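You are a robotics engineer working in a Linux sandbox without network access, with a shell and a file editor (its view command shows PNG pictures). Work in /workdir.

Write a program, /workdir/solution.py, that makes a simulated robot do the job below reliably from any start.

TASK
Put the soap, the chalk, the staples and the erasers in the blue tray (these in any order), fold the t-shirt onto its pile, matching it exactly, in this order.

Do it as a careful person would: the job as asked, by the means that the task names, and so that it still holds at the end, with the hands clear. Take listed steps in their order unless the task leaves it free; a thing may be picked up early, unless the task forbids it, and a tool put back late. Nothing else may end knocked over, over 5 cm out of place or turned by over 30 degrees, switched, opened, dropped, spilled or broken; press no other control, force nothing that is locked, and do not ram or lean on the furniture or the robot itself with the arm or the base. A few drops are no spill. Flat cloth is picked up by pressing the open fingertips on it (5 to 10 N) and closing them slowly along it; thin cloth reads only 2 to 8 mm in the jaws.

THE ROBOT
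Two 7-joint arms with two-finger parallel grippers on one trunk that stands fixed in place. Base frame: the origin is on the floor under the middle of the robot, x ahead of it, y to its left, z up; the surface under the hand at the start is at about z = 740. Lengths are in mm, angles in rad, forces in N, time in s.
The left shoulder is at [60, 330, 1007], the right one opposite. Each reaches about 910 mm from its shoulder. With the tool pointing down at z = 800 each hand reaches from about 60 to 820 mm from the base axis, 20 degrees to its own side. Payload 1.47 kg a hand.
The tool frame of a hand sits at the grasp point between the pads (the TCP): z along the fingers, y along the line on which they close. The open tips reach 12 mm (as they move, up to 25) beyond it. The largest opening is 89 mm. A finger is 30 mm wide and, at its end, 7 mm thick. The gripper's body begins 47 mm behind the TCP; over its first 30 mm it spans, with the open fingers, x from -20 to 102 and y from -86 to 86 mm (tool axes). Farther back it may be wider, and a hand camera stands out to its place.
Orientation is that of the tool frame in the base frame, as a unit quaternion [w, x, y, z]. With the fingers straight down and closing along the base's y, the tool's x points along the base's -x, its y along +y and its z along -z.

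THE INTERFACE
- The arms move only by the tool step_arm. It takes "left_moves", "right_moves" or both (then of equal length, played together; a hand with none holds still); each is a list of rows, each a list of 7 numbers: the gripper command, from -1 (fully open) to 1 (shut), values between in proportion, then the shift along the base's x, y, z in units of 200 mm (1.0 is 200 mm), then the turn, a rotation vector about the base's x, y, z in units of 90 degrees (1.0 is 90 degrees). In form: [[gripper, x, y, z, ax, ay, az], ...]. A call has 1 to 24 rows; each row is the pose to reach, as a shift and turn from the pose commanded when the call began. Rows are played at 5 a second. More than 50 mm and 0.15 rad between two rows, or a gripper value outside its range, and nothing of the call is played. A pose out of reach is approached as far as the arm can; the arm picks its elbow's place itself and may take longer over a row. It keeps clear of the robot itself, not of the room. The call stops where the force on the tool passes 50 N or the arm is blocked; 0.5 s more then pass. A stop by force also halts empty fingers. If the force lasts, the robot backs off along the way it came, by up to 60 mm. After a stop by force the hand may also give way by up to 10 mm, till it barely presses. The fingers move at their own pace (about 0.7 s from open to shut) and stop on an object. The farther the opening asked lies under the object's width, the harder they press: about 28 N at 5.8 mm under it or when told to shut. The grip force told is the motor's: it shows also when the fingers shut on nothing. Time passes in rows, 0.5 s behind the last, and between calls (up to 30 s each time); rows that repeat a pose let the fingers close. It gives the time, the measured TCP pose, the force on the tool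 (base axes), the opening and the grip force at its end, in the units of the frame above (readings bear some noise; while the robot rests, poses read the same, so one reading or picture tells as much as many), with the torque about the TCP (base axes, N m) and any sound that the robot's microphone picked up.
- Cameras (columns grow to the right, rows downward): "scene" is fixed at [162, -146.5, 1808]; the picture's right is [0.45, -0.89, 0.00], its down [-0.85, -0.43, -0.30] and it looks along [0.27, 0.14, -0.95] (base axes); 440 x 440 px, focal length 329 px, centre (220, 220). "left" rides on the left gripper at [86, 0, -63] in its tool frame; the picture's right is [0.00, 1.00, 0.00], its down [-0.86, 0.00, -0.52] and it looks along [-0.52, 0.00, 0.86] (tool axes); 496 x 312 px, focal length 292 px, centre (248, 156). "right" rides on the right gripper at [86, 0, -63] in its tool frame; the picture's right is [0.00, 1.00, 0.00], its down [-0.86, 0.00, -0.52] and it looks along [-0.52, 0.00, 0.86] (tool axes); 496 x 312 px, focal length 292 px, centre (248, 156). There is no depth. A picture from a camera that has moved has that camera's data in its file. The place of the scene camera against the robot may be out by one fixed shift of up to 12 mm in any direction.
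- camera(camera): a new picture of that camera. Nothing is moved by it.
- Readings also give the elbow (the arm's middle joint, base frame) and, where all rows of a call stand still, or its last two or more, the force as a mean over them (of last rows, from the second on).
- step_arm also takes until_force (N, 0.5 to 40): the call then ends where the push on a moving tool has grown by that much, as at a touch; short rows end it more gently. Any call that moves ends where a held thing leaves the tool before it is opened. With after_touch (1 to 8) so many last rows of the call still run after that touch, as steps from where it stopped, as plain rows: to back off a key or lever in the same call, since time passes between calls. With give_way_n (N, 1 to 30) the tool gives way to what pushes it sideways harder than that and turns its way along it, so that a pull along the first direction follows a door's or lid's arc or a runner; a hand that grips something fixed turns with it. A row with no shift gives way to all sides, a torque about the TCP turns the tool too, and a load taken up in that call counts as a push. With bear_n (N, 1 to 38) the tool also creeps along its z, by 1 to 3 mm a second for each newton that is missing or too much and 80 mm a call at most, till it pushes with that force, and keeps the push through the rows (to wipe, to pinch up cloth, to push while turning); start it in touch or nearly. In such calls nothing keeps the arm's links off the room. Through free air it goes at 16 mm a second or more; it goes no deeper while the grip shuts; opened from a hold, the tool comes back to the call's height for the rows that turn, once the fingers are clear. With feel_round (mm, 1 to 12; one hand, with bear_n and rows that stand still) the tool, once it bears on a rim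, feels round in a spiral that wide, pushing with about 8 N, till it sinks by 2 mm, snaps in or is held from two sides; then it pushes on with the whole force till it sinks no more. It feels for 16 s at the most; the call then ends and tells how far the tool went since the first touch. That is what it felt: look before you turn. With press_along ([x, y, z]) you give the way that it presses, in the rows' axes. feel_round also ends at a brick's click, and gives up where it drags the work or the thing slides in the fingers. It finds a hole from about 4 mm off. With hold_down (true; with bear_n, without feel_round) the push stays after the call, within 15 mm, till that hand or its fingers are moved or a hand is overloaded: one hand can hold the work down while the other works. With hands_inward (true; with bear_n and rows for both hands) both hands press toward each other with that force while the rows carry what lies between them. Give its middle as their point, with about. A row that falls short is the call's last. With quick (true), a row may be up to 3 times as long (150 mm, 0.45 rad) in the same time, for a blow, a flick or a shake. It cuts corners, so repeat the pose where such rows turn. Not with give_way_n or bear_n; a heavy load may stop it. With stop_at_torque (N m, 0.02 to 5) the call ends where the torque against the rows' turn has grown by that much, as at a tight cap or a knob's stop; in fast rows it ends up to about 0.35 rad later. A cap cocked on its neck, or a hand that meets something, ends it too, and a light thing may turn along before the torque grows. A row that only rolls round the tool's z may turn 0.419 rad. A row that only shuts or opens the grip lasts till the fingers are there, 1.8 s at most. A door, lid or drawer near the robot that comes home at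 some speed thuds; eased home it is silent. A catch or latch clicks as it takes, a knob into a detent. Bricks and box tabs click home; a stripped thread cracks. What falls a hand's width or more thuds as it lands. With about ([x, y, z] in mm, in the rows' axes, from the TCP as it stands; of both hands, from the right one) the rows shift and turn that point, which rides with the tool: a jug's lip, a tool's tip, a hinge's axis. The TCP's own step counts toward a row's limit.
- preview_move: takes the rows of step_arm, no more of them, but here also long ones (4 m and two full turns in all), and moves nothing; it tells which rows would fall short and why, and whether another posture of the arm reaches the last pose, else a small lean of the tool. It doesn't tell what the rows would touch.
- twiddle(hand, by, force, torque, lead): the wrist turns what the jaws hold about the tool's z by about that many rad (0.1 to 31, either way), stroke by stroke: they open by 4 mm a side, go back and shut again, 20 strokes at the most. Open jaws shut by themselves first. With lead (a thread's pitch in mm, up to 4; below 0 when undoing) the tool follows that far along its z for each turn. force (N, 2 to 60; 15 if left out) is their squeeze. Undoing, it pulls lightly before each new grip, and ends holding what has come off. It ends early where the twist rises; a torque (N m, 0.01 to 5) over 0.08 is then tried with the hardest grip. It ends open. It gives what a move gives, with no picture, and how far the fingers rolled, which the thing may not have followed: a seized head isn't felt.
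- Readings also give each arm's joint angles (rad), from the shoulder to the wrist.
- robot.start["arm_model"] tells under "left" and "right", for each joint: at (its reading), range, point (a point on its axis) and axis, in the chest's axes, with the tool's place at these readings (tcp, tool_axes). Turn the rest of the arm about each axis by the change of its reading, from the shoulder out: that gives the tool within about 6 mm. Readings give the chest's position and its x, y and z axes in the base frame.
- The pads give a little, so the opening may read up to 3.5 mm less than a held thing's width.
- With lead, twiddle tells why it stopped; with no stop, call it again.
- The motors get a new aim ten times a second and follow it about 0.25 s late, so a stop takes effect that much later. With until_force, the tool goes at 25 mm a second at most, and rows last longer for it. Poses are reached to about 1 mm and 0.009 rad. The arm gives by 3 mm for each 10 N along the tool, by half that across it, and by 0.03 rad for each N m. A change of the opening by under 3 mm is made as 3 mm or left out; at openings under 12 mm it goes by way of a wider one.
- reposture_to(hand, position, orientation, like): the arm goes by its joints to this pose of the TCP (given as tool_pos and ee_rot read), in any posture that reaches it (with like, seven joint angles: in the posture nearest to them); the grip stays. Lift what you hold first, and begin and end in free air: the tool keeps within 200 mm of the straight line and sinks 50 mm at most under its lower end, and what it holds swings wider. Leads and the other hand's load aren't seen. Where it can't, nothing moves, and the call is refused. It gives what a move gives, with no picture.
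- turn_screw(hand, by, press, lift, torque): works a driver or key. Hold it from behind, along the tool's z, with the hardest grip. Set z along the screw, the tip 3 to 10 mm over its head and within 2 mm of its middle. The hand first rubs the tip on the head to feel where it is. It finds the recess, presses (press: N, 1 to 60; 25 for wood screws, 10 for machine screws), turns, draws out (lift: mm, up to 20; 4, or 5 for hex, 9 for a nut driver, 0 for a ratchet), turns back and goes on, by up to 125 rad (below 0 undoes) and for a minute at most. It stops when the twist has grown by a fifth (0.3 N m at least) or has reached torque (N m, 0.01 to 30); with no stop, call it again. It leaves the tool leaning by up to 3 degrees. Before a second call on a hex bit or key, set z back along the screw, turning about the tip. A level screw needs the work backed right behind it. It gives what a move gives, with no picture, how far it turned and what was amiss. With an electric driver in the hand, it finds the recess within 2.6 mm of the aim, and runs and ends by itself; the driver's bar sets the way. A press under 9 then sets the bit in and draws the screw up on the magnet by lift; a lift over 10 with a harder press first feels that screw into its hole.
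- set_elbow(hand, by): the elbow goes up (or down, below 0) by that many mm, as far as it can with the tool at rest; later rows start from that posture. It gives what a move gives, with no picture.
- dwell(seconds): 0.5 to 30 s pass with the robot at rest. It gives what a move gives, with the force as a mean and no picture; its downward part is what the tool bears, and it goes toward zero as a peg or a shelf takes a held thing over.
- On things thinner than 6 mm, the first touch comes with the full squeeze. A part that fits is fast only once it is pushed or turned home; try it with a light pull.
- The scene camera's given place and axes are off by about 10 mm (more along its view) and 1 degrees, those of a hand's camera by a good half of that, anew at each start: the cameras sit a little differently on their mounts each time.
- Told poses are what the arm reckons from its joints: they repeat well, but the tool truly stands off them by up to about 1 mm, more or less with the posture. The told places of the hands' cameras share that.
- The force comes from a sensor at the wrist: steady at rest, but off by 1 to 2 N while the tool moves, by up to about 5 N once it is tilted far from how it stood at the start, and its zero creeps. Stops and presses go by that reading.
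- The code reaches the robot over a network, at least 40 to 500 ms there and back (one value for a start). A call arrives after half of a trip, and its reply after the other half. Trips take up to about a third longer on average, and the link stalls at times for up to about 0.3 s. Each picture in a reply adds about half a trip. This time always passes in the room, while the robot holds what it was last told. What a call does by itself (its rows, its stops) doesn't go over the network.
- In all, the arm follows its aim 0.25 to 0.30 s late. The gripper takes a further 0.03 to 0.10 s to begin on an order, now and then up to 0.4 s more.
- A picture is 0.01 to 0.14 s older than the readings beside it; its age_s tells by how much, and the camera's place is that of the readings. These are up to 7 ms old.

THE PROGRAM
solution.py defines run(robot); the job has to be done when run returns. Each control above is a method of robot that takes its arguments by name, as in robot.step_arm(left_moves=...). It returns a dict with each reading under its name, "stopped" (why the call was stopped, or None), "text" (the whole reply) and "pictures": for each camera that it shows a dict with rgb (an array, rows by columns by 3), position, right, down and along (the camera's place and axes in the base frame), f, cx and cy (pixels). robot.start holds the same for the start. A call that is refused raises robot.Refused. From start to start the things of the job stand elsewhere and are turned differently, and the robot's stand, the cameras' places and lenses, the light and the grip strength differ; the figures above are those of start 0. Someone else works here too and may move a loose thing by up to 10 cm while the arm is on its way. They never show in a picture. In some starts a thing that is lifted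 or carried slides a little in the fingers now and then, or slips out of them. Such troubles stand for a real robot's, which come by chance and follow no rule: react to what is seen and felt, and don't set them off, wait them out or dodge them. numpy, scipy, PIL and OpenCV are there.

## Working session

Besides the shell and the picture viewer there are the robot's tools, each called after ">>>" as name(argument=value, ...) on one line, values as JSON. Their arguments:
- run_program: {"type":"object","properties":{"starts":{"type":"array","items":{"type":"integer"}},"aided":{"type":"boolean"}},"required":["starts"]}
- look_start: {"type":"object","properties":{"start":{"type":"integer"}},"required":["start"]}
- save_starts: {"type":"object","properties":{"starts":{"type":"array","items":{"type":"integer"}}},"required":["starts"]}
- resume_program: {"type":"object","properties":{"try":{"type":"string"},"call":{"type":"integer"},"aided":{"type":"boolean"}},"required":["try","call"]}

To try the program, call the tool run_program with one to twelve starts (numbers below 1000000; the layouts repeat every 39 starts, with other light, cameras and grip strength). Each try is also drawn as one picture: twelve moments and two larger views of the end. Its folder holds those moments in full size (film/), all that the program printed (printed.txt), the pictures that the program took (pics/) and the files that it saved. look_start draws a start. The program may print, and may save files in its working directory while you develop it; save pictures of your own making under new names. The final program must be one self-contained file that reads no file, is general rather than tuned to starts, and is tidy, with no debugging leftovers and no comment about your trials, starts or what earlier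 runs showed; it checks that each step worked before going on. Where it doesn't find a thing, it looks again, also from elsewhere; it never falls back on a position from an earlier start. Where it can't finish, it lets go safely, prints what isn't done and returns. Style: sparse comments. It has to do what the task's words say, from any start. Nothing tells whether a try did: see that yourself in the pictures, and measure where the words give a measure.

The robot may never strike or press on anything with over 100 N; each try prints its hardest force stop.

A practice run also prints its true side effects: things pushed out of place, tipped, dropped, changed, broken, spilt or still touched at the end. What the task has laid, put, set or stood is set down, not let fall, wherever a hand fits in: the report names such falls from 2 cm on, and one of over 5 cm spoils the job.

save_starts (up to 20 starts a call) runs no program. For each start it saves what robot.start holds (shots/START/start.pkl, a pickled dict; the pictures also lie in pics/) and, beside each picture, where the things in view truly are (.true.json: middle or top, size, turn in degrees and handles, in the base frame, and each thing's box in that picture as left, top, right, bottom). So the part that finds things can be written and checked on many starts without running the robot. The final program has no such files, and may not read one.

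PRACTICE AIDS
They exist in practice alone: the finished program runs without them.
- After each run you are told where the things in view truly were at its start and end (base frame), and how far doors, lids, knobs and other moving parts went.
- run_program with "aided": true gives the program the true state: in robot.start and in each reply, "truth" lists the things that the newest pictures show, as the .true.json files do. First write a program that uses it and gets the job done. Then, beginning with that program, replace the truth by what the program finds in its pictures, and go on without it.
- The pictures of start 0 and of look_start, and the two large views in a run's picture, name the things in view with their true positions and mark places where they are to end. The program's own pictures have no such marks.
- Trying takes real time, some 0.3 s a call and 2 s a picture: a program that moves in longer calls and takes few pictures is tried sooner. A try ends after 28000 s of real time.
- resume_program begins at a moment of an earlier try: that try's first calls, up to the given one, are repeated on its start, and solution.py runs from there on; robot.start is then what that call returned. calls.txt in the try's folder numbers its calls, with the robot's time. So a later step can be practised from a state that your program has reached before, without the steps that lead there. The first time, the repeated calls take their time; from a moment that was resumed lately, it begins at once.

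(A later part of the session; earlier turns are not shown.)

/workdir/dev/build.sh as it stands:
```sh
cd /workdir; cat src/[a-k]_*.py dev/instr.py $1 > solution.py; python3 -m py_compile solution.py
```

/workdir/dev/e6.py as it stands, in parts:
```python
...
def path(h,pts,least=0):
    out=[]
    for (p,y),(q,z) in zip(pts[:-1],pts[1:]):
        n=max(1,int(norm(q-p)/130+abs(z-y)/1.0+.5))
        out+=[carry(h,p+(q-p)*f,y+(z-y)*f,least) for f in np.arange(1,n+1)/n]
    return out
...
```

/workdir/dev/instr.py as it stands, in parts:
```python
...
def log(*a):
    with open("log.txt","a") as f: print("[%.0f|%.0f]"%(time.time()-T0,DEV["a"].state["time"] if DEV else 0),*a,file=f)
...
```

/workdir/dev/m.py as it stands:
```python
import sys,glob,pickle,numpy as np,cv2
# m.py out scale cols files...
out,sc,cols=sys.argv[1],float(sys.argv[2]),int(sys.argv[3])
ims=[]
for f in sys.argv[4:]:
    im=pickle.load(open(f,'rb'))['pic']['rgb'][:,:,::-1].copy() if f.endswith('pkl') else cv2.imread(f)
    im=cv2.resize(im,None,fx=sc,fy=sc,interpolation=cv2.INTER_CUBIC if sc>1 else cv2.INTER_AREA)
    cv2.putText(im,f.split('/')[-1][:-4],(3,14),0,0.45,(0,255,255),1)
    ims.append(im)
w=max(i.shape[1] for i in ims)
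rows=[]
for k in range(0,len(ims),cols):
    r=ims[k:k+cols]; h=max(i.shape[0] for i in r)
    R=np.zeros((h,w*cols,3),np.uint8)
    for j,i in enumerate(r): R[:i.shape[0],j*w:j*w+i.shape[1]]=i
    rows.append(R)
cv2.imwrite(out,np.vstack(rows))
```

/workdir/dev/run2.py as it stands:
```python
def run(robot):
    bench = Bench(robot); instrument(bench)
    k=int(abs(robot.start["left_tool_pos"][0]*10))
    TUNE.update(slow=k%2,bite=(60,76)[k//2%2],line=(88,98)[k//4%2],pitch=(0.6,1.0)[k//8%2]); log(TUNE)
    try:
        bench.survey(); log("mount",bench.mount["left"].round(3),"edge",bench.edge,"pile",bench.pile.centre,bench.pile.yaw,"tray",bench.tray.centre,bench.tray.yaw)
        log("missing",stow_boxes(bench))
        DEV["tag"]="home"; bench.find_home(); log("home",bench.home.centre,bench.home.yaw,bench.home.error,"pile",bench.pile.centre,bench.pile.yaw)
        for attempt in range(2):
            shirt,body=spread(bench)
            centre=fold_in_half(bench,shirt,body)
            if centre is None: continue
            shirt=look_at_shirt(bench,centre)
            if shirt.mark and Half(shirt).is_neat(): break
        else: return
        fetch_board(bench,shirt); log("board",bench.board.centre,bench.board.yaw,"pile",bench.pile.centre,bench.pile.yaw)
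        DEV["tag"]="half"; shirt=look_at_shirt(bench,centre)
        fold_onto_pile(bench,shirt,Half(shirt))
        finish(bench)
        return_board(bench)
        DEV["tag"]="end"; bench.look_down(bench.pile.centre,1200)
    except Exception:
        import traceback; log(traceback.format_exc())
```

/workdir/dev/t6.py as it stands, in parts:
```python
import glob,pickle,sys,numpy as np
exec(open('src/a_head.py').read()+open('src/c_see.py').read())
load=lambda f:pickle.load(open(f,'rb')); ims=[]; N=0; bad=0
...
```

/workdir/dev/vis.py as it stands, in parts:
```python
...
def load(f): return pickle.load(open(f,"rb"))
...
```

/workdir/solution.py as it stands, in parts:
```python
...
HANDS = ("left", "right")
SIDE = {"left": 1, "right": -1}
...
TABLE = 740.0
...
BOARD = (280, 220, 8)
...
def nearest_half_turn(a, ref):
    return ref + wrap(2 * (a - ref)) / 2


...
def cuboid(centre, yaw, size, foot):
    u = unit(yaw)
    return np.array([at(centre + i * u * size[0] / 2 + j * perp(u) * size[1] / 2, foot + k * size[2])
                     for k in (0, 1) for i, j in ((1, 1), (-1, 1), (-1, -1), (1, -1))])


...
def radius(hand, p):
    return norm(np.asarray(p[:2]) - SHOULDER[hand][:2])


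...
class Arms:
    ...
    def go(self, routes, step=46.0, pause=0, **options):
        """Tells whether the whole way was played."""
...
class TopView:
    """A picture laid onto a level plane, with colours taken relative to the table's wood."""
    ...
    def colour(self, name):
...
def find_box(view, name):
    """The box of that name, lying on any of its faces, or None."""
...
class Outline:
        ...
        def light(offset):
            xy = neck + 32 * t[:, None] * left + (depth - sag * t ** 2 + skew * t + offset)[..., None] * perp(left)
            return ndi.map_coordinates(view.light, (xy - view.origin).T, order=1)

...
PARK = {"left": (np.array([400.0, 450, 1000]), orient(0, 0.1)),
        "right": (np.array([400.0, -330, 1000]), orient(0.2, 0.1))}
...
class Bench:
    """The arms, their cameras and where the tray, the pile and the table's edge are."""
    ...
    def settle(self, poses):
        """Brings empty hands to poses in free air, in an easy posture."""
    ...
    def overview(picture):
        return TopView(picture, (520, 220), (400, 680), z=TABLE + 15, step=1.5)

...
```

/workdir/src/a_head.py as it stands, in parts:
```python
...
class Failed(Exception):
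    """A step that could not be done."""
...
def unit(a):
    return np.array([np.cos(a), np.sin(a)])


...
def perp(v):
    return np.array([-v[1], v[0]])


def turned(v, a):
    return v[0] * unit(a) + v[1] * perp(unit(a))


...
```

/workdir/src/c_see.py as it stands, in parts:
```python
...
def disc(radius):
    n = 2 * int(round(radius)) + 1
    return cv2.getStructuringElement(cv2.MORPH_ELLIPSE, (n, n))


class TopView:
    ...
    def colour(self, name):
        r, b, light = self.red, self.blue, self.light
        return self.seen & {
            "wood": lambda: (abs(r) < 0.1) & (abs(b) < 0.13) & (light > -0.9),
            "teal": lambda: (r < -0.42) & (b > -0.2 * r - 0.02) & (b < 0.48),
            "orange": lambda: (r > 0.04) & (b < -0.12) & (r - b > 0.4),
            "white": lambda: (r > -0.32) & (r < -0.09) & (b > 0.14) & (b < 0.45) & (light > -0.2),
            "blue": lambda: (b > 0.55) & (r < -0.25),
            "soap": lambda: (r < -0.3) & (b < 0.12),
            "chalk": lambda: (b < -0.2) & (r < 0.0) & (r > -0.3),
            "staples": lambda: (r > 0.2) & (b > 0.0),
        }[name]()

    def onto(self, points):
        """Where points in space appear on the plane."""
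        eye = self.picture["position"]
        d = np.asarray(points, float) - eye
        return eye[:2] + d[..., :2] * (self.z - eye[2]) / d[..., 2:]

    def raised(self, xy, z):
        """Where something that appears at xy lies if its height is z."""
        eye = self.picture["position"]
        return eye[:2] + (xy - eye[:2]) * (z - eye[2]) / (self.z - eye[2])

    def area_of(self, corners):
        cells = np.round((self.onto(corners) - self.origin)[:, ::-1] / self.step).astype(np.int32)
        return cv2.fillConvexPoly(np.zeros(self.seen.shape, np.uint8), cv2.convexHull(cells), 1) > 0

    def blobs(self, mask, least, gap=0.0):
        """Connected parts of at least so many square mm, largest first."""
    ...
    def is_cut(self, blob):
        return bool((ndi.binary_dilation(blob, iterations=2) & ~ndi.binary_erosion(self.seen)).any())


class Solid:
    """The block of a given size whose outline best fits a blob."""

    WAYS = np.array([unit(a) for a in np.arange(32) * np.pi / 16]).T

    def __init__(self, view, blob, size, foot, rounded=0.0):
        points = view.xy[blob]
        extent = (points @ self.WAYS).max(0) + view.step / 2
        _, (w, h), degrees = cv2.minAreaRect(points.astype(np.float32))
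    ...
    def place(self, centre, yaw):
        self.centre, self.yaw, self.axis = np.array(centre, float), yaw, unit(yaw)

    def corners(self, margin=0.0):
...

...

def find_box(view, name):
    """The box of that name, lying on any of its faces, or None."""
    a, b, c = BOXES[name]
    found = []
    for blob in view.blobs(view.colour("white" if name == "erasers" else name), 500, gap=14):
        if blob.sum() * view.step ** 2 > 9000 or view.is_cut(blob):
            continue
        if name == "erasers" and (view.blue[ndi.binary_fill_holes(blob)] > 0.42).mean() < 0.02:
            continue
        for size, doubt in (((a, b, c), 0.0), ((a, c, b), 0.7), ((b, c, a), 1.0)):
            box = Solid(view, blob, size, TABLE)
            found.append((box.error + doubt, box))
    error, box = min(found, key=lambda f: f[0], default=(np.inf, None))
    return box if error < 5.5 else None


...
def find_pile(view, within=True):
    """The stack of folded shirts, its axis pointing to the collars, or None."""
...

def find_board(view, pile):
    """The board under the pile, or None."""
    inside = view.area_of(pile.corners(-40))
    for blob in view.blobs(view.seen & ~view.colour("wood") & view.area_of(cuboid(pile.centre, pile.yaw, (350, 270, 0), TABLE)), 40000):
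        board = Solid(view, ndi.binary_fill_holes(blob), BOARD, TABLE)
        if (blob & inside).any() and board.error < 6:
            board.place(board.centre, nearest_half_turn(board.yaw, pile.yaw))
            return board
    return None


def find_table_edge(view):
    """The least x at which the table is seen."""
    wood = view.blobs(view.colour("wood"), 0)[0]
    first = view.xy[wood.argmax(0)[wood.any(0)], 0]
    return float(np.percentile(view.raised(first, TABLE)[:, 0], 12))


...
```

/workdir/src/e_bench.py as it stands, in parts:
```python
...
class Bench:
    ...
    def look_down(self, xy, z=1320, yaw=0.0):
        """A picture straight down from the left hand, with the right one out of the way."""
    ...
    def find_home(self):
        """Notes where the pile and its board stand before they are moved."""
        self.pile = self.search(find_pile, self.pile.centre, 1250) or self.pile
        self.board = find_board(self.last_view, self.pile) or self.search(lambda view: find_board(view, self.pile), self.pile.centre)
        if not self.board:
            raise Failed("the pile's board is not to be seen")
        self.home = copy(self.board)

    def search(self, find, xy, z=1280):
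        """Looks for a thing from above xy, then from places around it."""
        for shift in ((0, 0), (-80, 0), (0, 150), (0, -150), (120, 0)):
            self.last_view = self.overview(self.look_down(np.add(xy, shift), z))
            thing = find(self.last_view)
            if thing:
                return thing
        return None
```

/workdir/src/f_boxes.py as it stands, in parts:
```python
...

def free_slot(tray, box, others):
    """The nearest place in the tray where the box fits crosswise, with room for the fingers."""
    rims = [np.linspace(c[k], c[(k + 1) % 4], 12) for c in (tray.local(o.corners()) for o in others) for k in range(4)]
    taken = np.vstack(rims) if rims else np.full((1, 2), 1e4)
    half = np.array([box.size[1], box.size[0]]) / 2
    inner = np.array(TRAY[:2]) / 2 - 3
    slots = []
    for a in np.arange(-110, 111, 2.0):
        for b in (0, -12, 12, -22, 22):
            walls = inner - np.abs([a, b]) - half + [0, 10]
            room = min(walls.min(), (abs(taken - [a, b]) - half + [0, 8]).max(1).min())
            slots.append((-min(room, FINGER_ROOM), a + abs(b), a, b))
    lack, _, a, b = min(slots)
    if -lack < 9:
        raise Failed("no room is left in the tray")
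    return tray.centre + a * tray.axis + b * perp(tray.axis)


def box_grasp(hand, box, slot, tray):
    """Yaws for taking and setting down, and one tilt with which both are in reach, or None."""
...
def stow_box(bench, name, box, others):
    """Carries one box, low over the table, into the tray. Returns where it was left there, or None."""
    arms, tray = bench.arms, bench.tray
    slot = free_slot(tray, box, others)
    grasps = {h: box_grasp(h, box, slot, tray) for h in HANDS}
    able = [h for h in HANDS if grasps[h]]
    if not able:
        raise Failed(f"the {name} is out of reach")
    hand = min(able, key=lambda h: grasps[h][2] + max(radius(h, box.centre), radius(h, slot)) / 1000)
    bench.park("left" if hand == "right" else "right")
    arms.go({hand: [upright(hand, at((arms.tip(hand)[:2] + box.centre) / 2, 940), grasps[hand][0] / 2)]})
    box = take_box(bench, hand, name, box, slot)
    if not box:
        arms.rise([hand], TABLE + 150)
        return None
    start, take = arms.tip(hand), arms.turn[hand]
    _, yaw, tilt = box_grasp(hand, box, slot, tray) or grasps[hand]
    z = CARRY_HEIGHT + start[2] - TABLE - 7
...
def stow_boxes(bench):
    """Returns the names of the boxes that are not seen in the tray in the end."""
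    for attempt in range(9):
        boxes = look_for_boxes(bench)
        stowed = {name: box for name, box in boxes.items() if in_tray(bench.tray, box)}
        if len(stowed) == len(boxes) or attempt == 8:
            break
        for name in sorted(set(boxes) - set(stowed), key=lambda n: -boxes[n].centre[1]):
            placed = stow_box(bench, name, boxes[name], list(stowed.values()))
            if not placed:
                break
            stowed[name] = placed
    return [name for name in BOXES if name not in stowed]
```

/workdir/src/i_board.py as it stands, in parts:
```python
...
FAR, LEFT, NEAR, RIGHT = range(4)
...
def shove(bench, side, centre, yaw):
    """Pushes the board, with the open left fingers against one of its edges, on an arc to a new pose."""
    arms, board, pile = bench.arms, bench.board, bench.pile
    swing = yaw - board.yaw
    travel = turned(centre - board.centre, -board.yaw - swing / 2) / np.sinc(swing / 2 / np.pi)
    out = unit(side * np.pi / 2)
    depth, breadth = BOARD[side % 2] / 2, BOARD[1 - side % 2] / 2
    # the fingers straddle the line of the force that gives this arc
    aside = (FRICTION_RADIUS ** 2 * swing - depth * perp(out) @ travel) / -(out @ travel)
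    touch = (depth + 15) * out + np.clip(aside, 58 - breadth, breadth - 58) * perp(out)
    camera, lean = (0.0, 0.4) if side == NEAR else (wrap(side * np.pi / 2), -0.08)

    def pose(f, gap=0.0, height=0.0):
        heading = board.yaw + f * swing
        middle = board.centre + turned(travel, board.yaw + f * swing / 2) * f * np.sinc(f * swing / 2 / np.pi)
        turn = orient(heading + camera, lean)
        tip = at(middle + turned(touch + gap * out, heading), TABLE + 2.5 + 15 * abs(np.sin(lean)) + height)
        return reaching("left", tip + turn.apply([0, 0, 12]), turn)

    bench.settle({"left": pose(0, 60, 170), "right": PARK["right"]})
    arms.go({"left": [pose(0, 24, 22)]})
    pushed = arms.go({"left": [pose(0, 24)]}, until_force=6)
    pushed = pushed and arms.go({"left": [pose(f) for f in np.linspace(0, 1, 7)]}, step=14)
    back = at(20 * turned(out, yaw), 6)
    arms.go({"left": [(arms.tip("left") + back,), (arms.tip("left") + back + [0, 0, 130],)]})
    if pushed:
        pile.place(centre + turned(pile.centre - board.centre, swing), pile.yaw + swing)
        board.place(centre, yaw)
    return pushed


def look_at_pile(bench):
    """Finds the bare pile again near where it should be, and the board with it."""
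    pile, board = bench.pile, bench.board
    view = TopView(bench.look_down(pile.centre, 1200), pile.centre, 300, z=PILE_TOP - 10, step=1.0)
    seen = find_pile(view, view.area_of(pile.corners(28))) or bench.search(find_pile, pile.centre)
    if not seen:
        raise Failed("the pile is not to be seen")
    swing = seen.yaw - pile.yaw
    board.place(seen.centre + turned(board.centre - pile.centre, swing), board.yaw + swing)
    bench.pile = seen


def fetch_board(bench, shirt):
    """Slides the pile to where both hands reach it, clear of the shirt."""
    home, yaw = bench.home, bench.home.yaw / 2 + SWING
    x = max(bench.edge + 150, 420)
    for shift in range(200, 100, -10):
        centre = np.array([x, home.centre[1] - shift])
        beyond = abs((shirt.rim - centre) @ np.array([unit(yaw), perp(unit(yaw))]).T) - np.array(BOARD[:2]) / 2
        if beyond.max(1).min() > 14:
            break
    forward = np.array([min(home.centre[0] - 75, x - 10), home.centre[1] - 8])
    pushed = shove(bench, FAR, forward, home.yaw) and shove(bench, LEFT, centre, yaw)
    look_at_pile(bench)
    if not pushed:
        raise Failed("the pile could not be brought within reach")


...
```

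View /workdir/runs/016_start17/film.png

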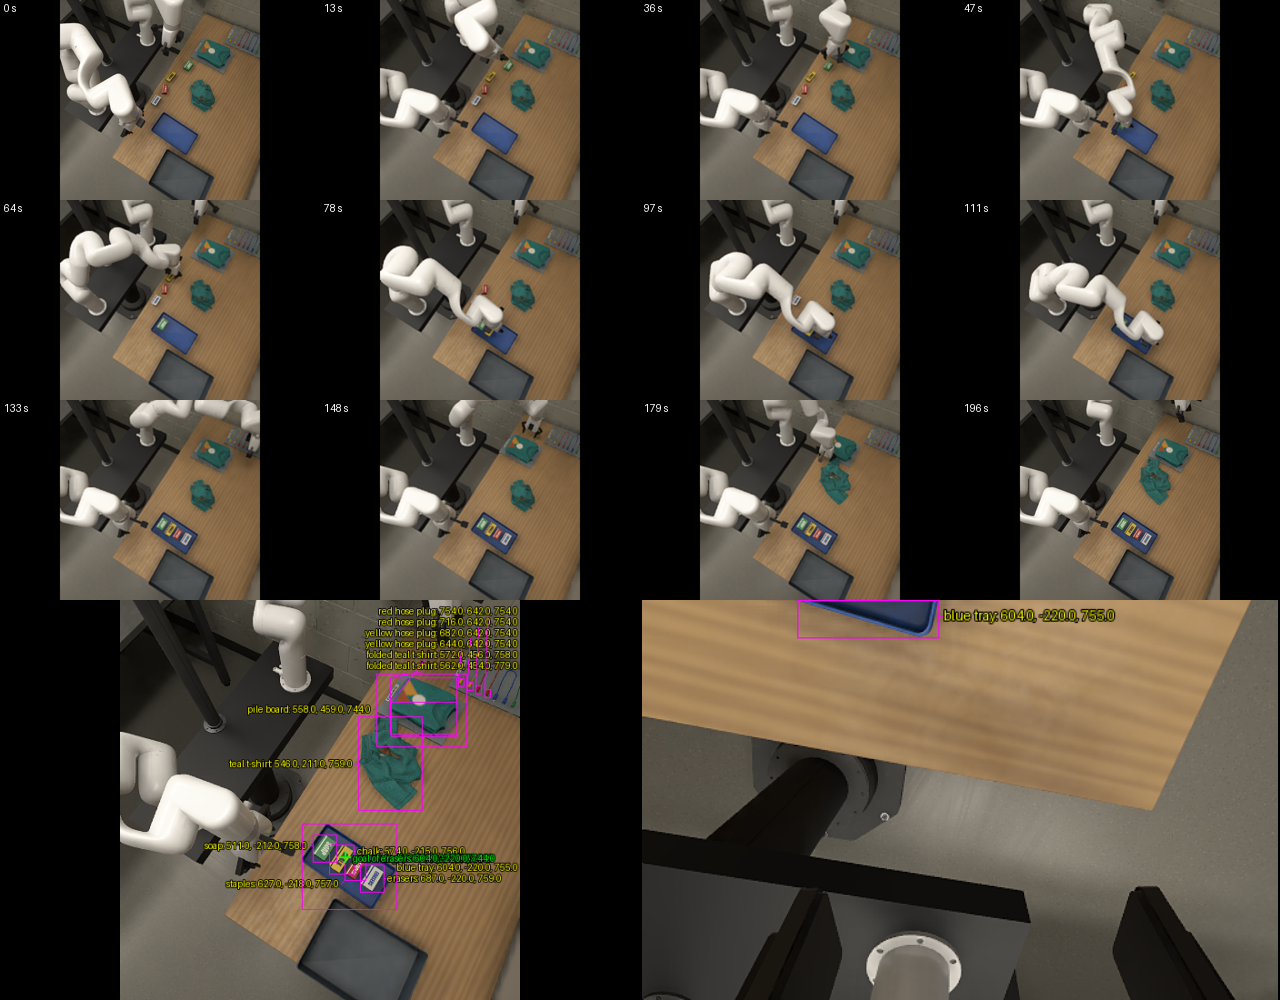

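```bash
cd /workdir; ls runs/016_start37/*.pkl | xargs -n1 basename | tr '\n' ' '; python3 dev/m.py v/a.png 0.8 4 runs/016_start37/s01[1-9]*.pkl runs/016_start37/s02[0-9]*.pkl; grep -n "" runs/016_start37/calls.txt | sed -n 60,100p | cut -c1-200
```

```text
s001_left_survey.pkl s002_left_survey.pkl s003_left_survey.pkl s004_left_survey.pkl s005_left_survey.pkl s006_left_survey.pkl s007_left_survey.pkl s008_left_soap.pkl s009_left_soap.pkl s010_right_chalk.pkl s011_right_chalk.pkl s012_right_staples.pkl s013_left_staples.pkl s014_left_staples.pkl s015_left_staples.pkl s016_right_staples.pkl s017_right_staples.pkl s018_right_erasers.pkl s019_right_erasers.pkl s020_left_erasers.pkl s021_left_erasers.pkl s022_left_erasers.pkl s023_right_erasers.pkl s024_right_erasers.pkl s025_left_erasers.pkl s026_left_erasers.pkl s027_left_erasers.pkl s028_left_erasers.pkl s029_left_erasers.pkl s030_left_erasers.pkl s031_left_home.pkl s032_left_home.pkl s033_left_shove.pkl s034_left_end.pkl 60:60 124.2 s camera
61:61 126.3 s step_arm
62:62 128.4 s step_arm
63:63 130.3 s step_arm
64:64 132.9 s step_arm
65:65 133.2 s camera
66:66 136.0 s step_arm
67:67 137.2 s step_arm
68:68 138.6 s step_arm
69:69 140.5 s step_arm
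70:70 142.9 s step_arm
71:71 144.7 s step_arm
72:72 145.0 s camera
73:73 146.6 s step_arm
74:74 146.8 s camera
75:75 151.0 s step_arm
76:76 151.3 s camera
77:77 154.6 s step_arm
78:78 155.0 s camera
79:79 158.6 s step_arm
80:80 158.9 s camera
81:81 163.3 s step_arm
82:82 164.9 s step_arm
83:83 166.7 s step_arm
84:84 167.0 s camera
85:85 168.7 s step_arm
86:86 168.9 s camera
87:87 173.0 s step_arm
88:88 173.3 s camera
89:89 176.6 s step_arm
90:90 176.9 s camera
91:91 180.6 s step_arm
92:92 180.8 s camera
93:93 184.0 s step_arm
94:94 184.3 s camera
95:95 187.6 s step_arm
96:96 187.9 s camera
97:97 191.7 s step_arm
98:98 192.0 s camera
99:99 193.9 s step_arm
100:100 194.1 s camera
```

View /workdir/v/a.png

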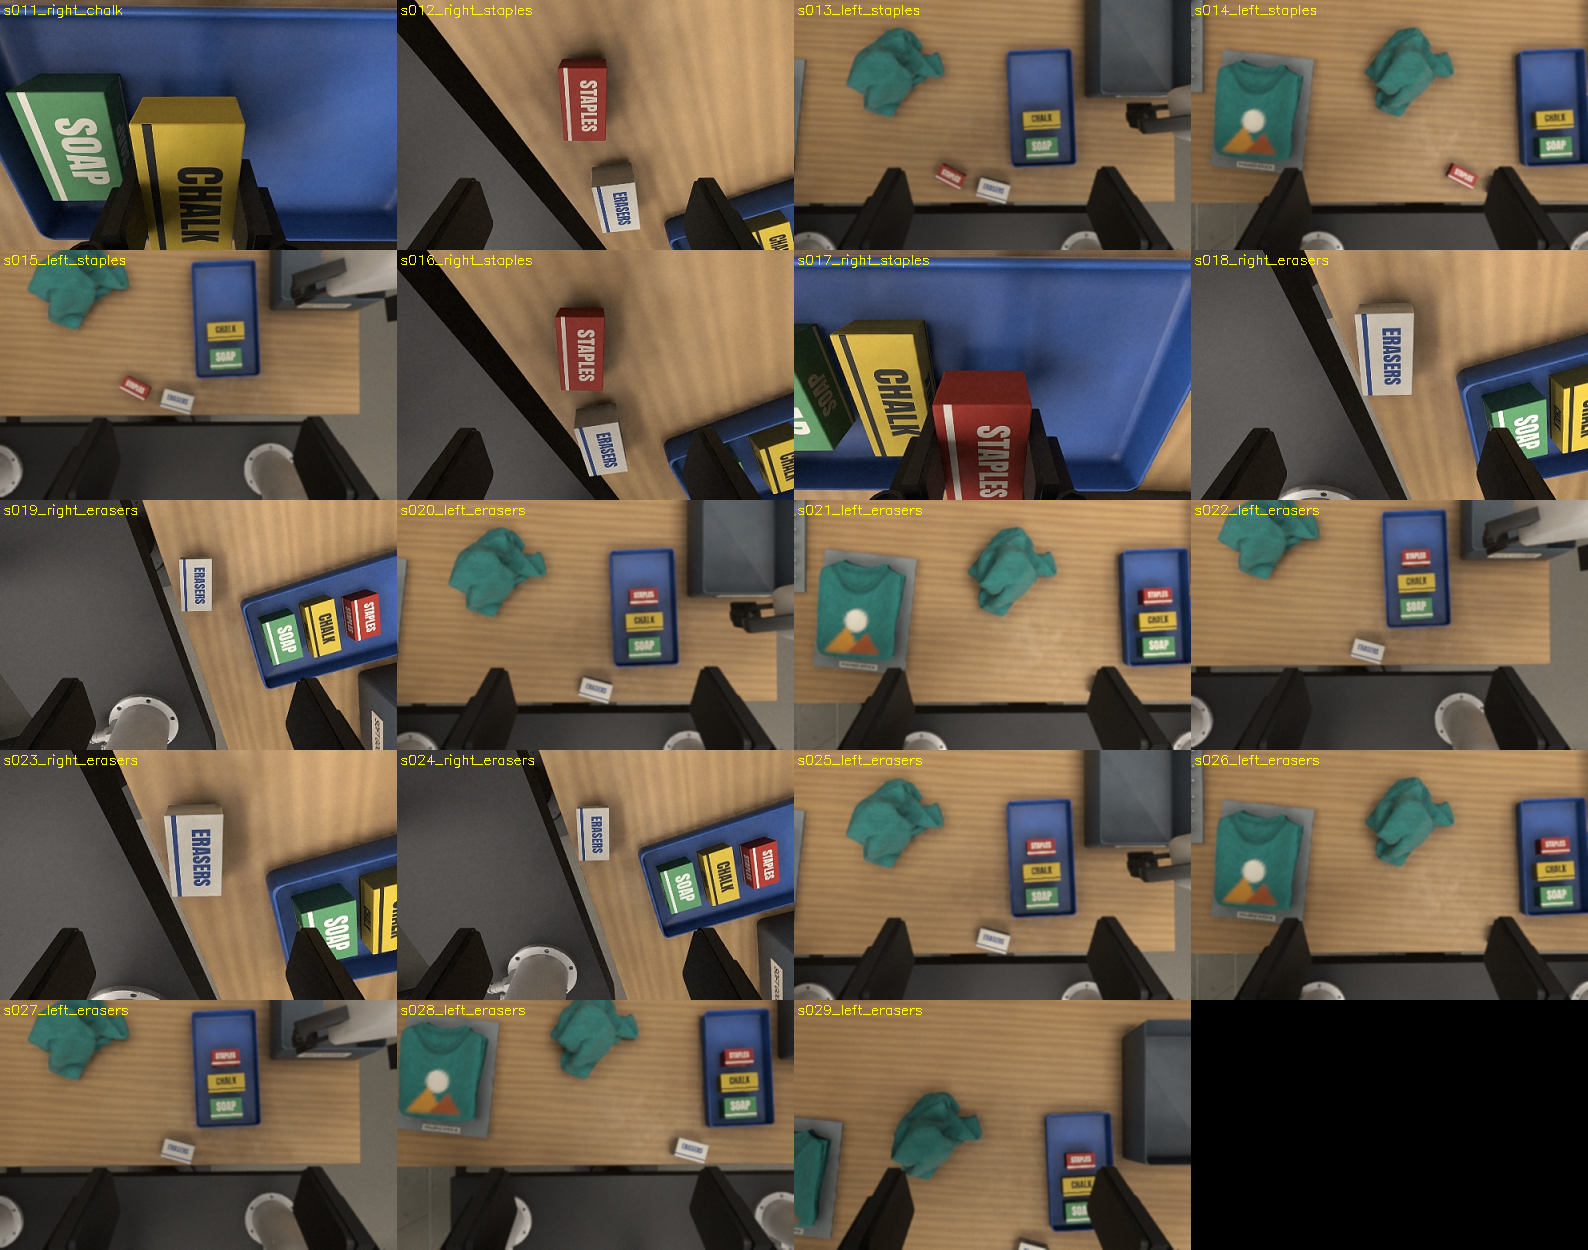

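```bash
cd /workdir; cat > dev/t10.py <<'EOF'
import sys,glob,pickle
exec(open('/workdir/solution.py').read())
np.set_printoptions(precision=2,suppress=True)
ims=[]
for n in (18,19,23,24,25,27):
    d=pickle.load(open(glob.glob('/workdir/runs/016_start37/s%03d*'%n)[0],'rb'))
    v=TopView(d['pic'],(226,-109),110,z=TABLE+15,step=1.0)
    w=v.colour('white')
    im=np.dstack([w*255,np.clip((v.light+.5)*200,0,255),v.seen*100]).astype(np.uint8); ims.append(im)
    b=find_box(v,'erasers'); print(n,b and b.centre, np.percentile(v.light[w],[5,25,50,75,95]))
cv2.imwrite('v/a.png',np.hstack(ims))
EOF
python3 dev/t10.py
```

```text
18 None [-0.03  0.11  0.3   0.32  0.35]
19 None [-0.17 -0.1   0.29  0.35  0.4 ]
23 None [-0.03  0.12  0.3   0.32  0.35]
24 None [-0.16 -0.1   0.29  0.35  0.4 ]
25 None [-0.09  0.16  0.31  0.4   0.46]
27 [ 226.22 -110.16] [-0.01  0.12  0.27  0.35  0.39]
```

View /workdir/v/a.png

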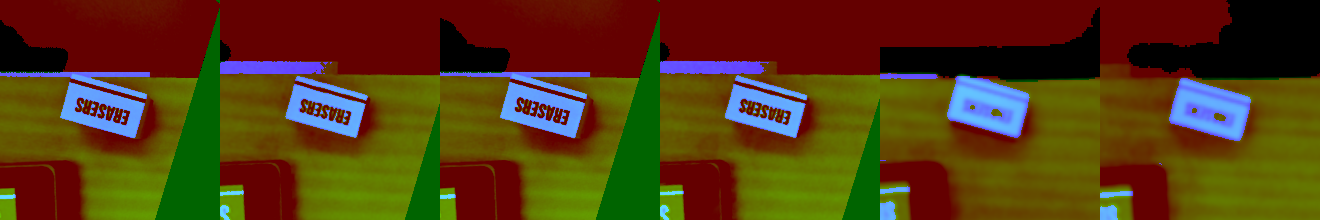

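```bash
cd /workdir; cat > dev/ed.py <<'EOF'
def sub(f,a,b):
    f='/workdir/'+f; s=open(f).read(); assert a in s,(f,a); open(f,'w').write(s.replace(a,b,1))
EOF
python3 - <<'EOF'
import sys; sys.path.insert(0,'dev'); from ed import sub
sub('src/c_see.py','''    for blob in view.blobs(view.colour("white" if name == "erasers" else name), 500, gap=14):
        if blob.sum() * view.step ** 2 > 9000 or view.is_cut(blob):
            continue
''','''    masks = [view.colour("white"), view.colour("white") & (view.light > 0.08)] if name == "erasers" else [view.colour(name)]
    for blob in (blob for mask in masks for blob in view.blobs(mask, 500, gap=14)):
        if blob.sum() * view.step ** 2 > 9000:
            continue
''')
sub('src/c_see.py','''        for size, doubt in (((a, b, c), 0.0), ((a, c, b), 0.7), ((b, c, a), 1.0)):
''','''        ways_up = [((a, b, c), 3.7)] if view.is_cut(blob) else [((a, b, c), 0.0), ((a, c, b), 0.7), ((b, c, a), 1.0)]
        for size, doubt in ways_up:
''')
sub('src/c_see.py','''    inside = view.area_of(pile.corners(-40))
    for blob in view.blobs(view.seen & ~view.colour("wood") & view.area_of(cuboid(pile.centre, pile.yaw, (350, 270, 0), TABLE)), 40000):
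        board = Solid(view, ndi.binary_fill_holes(blob), BOARD, TABLE)
        if (blob & inside).any() and board.error < 6:
            board.place(board.centre, nearest_half_turn(board.yaw, pile.yaw))
            return board
    return None
''','''    grey = view.colour("grey") & view.area_of(cuboid(pile.centre, pile.yaw, (340, 280, 0), TABLE + 8))
    for blob in view.blobs(grey | view.area_of(pile.corners(-8)), 40000):
        board = Solid(view, blob & grey, BOARD, TABLE) if (blob & grey).any() else None
        if board and board.error < 6:
            board.place(board.centre, nearest_half_turn(board.yaw, pile.yaw))
            return board
    return None
''')
sub('src/c_see.py','''            "blue": lambda''','''            "grey": lambda: (r > -0.42) & (r < -0.15) & (b > 0.2) & (b < 0.6),
            "blue": lambda''')
sub('src/f_boxes.py','''def free_slot(tray, box, others):
    """The nearest place in the tray where the box fits crosswise, with room for the fingers."""''','''def free_slot(tray, box, others, end):
    """The first place from the tray's far (1) or near (-1) end where the box fits, with room for the fingers."""''')
sub('src/f_boxes.py','''a + abs(b), a, b))''','''abs(b) - end * a, a, b))''')
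sub('src/f_boxes.py','''    slot = free_slot(tray, box, others)
    grasps = {h: box_grasp(h, box, slot, tray) for h in HANDS}
''','''    slots = {h: free_slot(tray, box, others, -SIDE[h]) for h in HANDS}
    grasps = {h: box_grasp(h, box, slots[h], tray) for h in HANDS}
''')
sub('src/f_boxes.py','''max(radius(h, box.centre), radius(h, slot)) / 1000)
''','''max(radius(h, box.centre), radius(h, slots[h])) / 1000)
    slot = slots[hand]
''')
sub('src/f_boxes.py','''key=lambda n: -boxes[n].centre[1]''','''key=lambda n: boxes[n].centre[1]''')
sub('src/i_board.py','''    touch = (depth + 15) * out''','''    touch = (depth + (-3 if side == NEAR else 15)) * out''')
sub('src/i_board.py','''    bench.settle({"left": pose(0, 60, 170), "right": PARK["right"]})
    arms.go({"left": [pose(0, 24, 22)]})
    pushed = arms.go({"left": [pose(0, 24)]}, until_force=6)''','''    bench.settle({"left": pose(0, 60, 170), "right": PARK["right"]})
    gap = 40 if side == NEAR else 24
    arms.go({"left": [pose(0, gap, 22)]})
    pushed = arms.go({"left": [pose(0, gap)]}, until_force=6)''')
EOF
sh dev/build.sh dev/run2.py; python3 dev/t10.py; cat > dev/t9.py <<'EOF'
import sys,glob,pickle
exec(open('/workdir/solution.py').read())
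np.set_printoptions(precision=2,suppress=True,legacy="1.25")
ims=[]
for f in sorted(glob.glob('/workdir/runs/010_*/s003_left_survey.pkl')+glob.glob('/workdir/runs/016_*/s0*_[sh][ho][om]*.pkl')):
    d=pickle.load(open(f,'rb')); 
    v=Bench.overview(d['pic']); p=find_pile(v)
    b=p and find_board(v,p)
    T={x['name']:x for x in d['truth'] or []}
    t=T.get('pile board')
    print(f[13:], p and p.centre, b and t and ((b.centre-t['centre'][:2]).round(1), round(np.degrees(b.yaw)-90-t['yaw'],1), round(b.error,1)))
    if p:
        v=TopView(d['pic'],p.centre,200); ims.append(np.dstack([v.colour('grey')*255,v.colour('teal')*255,v.colour('wood')*100]).astype(np.uint8))
ims+=[ims[0]*0]*(-len(ims)%8)
cv2.imwrite('v/a.png',np.vstack([np.hstack(ims[i:i+8]) for i in range(0,len(ims),8)]))
EOF
python3 dev/t9.py
```

```text
18 [ 223.63 -108.48] [-0.03  0.11  0.3   0.32  0.35]
19 [ 223.34 -109.6 ] [-0.17 -0.1   0.29  0.35  0.4 ]
23 [ 223.75 -109.18] [-0.03  0.12  0.3   0.32  0.35]
24 [ 223.2  -110.19] [-0.16 -0.1   0.29  0.35  0.4 ]
25 [ 225.61 -111.02] [-0.09  0.16  0.31  0.4   0.46]
27 [ 226.61 -109.86] [-0.01  0.12  0.27  0.35  0.39]
/010_start0/s003_left_survey.pkl [524.1  558.83] (array([-9.9, -1. ]), -0.9, 1.7)
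/010_start1/s003_left_survey.pkl [419.33 585.9 ] None
/010_start11/s003_left_survey.pkl [433.79 652.28] (array([ -2.6, -20.6]), 0.8, 4.8)
/010_start14/s003_left_survey.pkl [405.28 560.78] (array([ 5.4, -4.6]), 1.2, 3.5)
/010_start17/s003_left_survey.pkl [576.58 454.74] (array([ 0.5, -2.8]), 0.4, 2.0)
/010_start18/s003_left_survey.pkl [452.72 551.58] (array([0.1, 4.4]), 1.0, 1.5)
/010_start19/s003_left_survey.pkl [569.79 611.46] None
/010_start23/s003_left_survey.pkl [521.49 550.16] (array([-5.8, -1.9]), -0.3, 4.1)
/010_start3/s003_left_survey.pkl [559.91 498.56] (array([-3.6, -1.9]), -1.2, 1.9)
/010_start37/s003_left_survey.pkl [412.02 458.56] (array([ 1.8, -2.4]), -0.1, 5.2)
/010_start7/s003_left_survey.pkl [530.44 513.06] (array([-2.1, -2.7]), -1.0, 1.5)
/010_start9/s003_left_survey.pkl [477.38 667.77] (array([ 6.3, -1.5]), 0.6, 0.9)
/016_start0/s016_left_home.pkl [531.24 559.99] (array([-1.1, -0.8]), 0.1, 4.3)
/016_start0/s017_left_home.pkl None None
/016_start0/s018_left_shove.pkl [453.48 400.15] None
/016_start11/s016_left_home.pkl [433.37 675.13] (array([-1.2, -1.2]), -0.3, 1.8)
/016_start11/s017_left_home.pkl [441.93 669.6 ] None
/016_start11/s018_left_shove.pkl [421.99 541.42] (array([-1.3, -0.8]), -0.3, 1.1)
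/016_start17/s017_left_home.pkl [579.61 457.15] (array([1.1, 0. ]), -0.1, 2.0)
/016_start17/s018_left_home.pkl None None
/016_start17/s019_left_shove.pkl [499.43 283.83] None
/016_start19/s017_left_home.pkl [572.46 608.5 ] (array([-1.5, -2.1]), -0.8, 2.3)
/016_start19/s018_left_home.pkl None None
/016_start19/s019_left_shove.pkl [495.83 441.16] None
/016_start37/s031_left_home.pkl [410.98 460.36] (array([-0.1, -0.1]), 0.1, 2.3)
/016_start37/s032_left_home.pkl None None
/016_start37/s033_left_shove.pkl [416.79 319.  ] (array([1.2, 0.1]), 0.2, 1.3)
/016_start9/s016_left_home.pkl [473.47 672.39] (array([2.2, 1.6]), 0.4, 2.5)
/016_start9/s017_left_home.pkl None None
/016_start9/s018_left_shove.pkl [432.73 501.75] (array([1.4, 1.3]), 0.3, 2.1)
```

View /workdir/v/a.png

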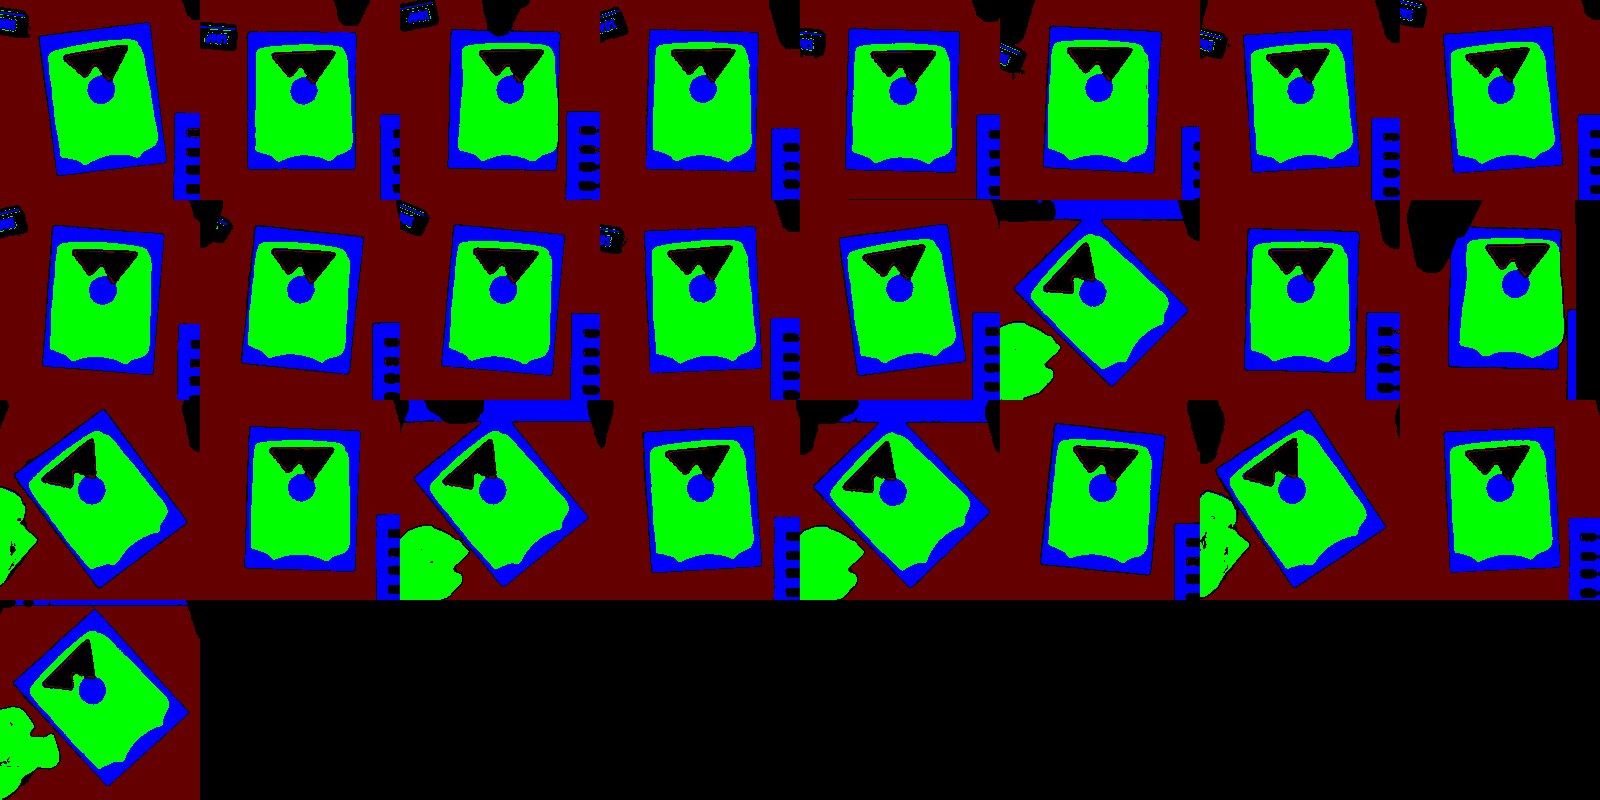

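```bash
cd /workdir; python3 - <<'EOF'
import sys,re; sys.path.insert(0,'dev'); from ed import sub
s=open('src/c_see.py').read()
a=s.index('def find_board'); b=s.index('def find_table_edge')
s=s[:a]+'''def find_board(view, near):
    """The pile's board, close to the pose of another thing, from where its grey borders on wood; or None."""
    reach = disc(2.5 / view.step).astype(bool)
    border = ndi.binary_dilation(view.colour("grey"), reach) & ndi.binary_dilation(view.colour("wood"), reach)
    points = view.raised(view.xy[border & view.area_of(cuboid(near.centre, near.yaw, (370, 300, 0), TABLE))], TABLE + 6)

    def beyond(q):
        return (abs(Block(q[:2], q[2], BOARD, TABLE).local(points)) - np.array(BOARD[:2]) / 2).max(1)

    if len(points) < 200:
        return None
    q = [*near.centre, near.yaw]
    for scale in (12.0, 4.0, 2.0):
        q = least_squares(beyond, q, loss="cauchy", f_scale=scale, x_scale=[1, 1, 0.01]).x
    board = Block(q[:2], q[2], BOARD, TABLE)
    on_rim = board.local(points[abs(beyond(q)) < 3.5])
    return board if len(np.unique(on_rim // 10, axis=0)) > 55 else None


'''+s[b:]
a=s.index('class Solid:'); b=s.index('def find_box')
s=s[:a]+'''class Block:
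    """A thing of a given size that stands at a height."""

    def __init__(self, centre, yaw, size, foot):
        self.size, self.foot = size, foot
        self.place(centre, yaw)

    def place(self, centre, yaw):
        self.centre, self.yaw, self.axis = np.array(centre, float), yaw, unit(yaw)

    def corners(self, margin=0.0):
        size = (self.size[0] + 2 * margin, self.size[1] + 2 * margin, self.size[2])
        return cuboid(self.centre, self.yaw, size, self.foot)

    def local(self, points):
        return (np.asarray(points)[..., :2] - self.centre) @ np.array([self.axis, perp(self.axis)]).T


class Solid(Block):
    """The block whose outline best fits a blob."""

    WAYS = np.array([unit(a) for a in np.arange(32) * np.pi / 16]).T

    def __init__(self, view, blob, size, foot, rounded=0.0):
        points = view.xy[blob]
        extent = (points @ self.WAYS).max(0) + view.step / 2
        _, (w, h), degrees = cv2.minAreaRect(points.astype(np.float32))
        guess = [*view.raised(points.mean(0), foot + size[2] / 2), np.radians(degrees + (90 if h > w else 0))]
        core = (size[0] - 2 * rounded, size[1] - 2 * rounded, size[2])

        def misfit(q):
            beyond = view.onto(cuboid(q[:2], q[2], core, foot)) @ self.WAYS + rounded - extent
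            top, whole = beyond[4:].max(0), beyond.max(0)  # a shaded side may be missing from the blob
            return np.where(abs(top) < abs(whole), top, whole)

        fit = least_squares(misfit, guess, loss="soft_l1", f_scale=2.0, x_scale=[1, 1, 0.02])
        super().__init__(fit.x[:2], nearest_half_turn(fit.x[2], 0.0), size, foot)
        self.error = float(np.sqrt(np.mean(fit.fun ** 2)))


'''+s[b:]
open('src/c_see.py','w').write(s)
sub('src/e_bench.py','''        self.home = copy(self.board)
''','''        self.home = copy(self.board)
        self.pile.place(self.pile.centre, self.board.yaw + 0.015)

    def board_is_at(self, centre, yaw):
        swing = yaw - self.board.yaw
        self.pile.place(centre + turned(self.pile.centre - self.board.centre, swing), self.pile.yaw + swing)
        self.board.place(centre, yaw)

    def look_at_board(self):
        seen = self.search(lambda view: find_board(view, self.board), self.board.centre, 1250)
        if not seen:
            raise Failed("the pile's board is not to be seen")
        self.board_is_at(seen.centre, seen.yaw)
''')
s=open('src/i_board.py').read()
a=s.index('def look_at_pile'); b=s.index('def fetch_board')
s=s[:a]+s[b:]
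s=s.replace('''        pile.place(centre + turned(pile.centre - board.centre, swing), pile.yaw + swing)
        board.place(centre, yaw)
''','''        bench.board_is_at(centre, yaw)
''').replace("arms, board, pile = bench.arms, bench.board, bench.pile","arms, board = bench.arms, bench.board").replace("look_at_pile(bench)","bench.look_at_board()")
open('src/i_board.py','w').write(s)
sub('dev/run2.py',',bench.home.error','')
sub('dev/run2.py','bench.look_down(bench.pile.centre,1200)','bench.look_at_board(); log("board",bench.board.centre-bench.home.centre,bench.board.yaw-bench.home.yaw)')
EOF
sh dev/build.sh dev/run2.py; sed -i 's/, round(b.error,1)))/))/' dev/t9.py; python3 dev/t9.py
```

```text
/010_start0/s003_left_survey.pkl [524.1  558.83] (array([-9.4, -1. ]), -0.8)
/010_start1/s003_left_survey.pkl [419.33 585.9 ] (array([-8.8, -9.3]), 0.8)
/010_start11/s003_left_survey.pkl [433.79 652.28] (array([ -2.2, -19.7]), -0.2)
/010_start14/s003_left_survey.pkl [405.28 560.78] (array([ 5.5, -4.6]), 0.6)
/010_start17/s003_left_survey.pkl [576.58 454.74] (array([ 0.6, -2.8]), 0.3)
/010_start18/s003_left_survey.pkl [452.72 551.58] (array([-0. ,  3.9]), 1.0)
/010_start19/s003_left_survey.pkl [569.79 611.46] (array([-2.3, -0.3]), -0.4)
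/010_start23/s003_left_survey.pkl [521.49 550.16] (array([-5.9, -2. ]), 0.4)
/010_start3/s003_left_survey.pkl [559.91 498.56] (array([-3. , -2.3]), -1.5)
/010_start37/s003_left_survey.pkl [412.02 458.56] (array([ 1.8, -2.7]), 0.1)
/010_start7/s003_left_survey.pkl [530.44 513.06] (array([-2.1, -2.9]), -1.1)
/010_start9/s003_left_survey.pkl [477.38 667.77] (array([ 6.1, -1.4]), 0.6)
/016_start0/s016_left_home.pkl [531.24 559.99] (array([-1.2, -1. ]), -0.3)
/016_start0/s017_left_home.pkl None None
/016_start0/s018_left_shove.pkl [453.48 400.15] (array([-0.8, -1.4]), -0.1)
/016_start11/s016_left_home.pkl [433.37 675.13] (array([-1.2, -1.1]), -0.4)
/016_start11/s017_left_home.pkl [441.93 669.6 ] None
/016_start11/s018_left_shove.pkl [421.99 541.42] (array([-1.2, -0.3]), -0.3)
/016_start17/s017_left_home.pkl [579.61 457.15] (array([ 1.1, -0.1]), -0.0)
/016_start17/s018_left_home.pkl None None
/016_start17/s019_left_shove.pkl [499.43 283.83] (array([0.9, 0.3]), 0.2)
/016_start19/s017_left_home.pkl [572.46 608.5 ] (array([-1.7, -1.9]), -0.5)
/016_start19/s018_left_home.pkl None None
/016_start19/s019_left_shove.pkl [495.83 441.16] (array([-1.4, -0.7]), -0.2)
/016_start37/s031_left_home.pkl [410.98 460.36] (array([ 0.3, -0.4]), -0.1)
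/016_start37/s032_left_home.pkl None None
/016_start37/s033_left_shove.pkl [416.79 319.  ] (array([1.6, 0.3]), 0.4)
/016_start9/s016_left_home.pkl [473.47 672.39] (array([2. , 1.5]), 0.6)
/016_start9/s017_left_home.pkl None None
/016_start9/s018_left_shove.pkl [432.73 501.75] (array([1.3, 1.1]), 0.3)
```

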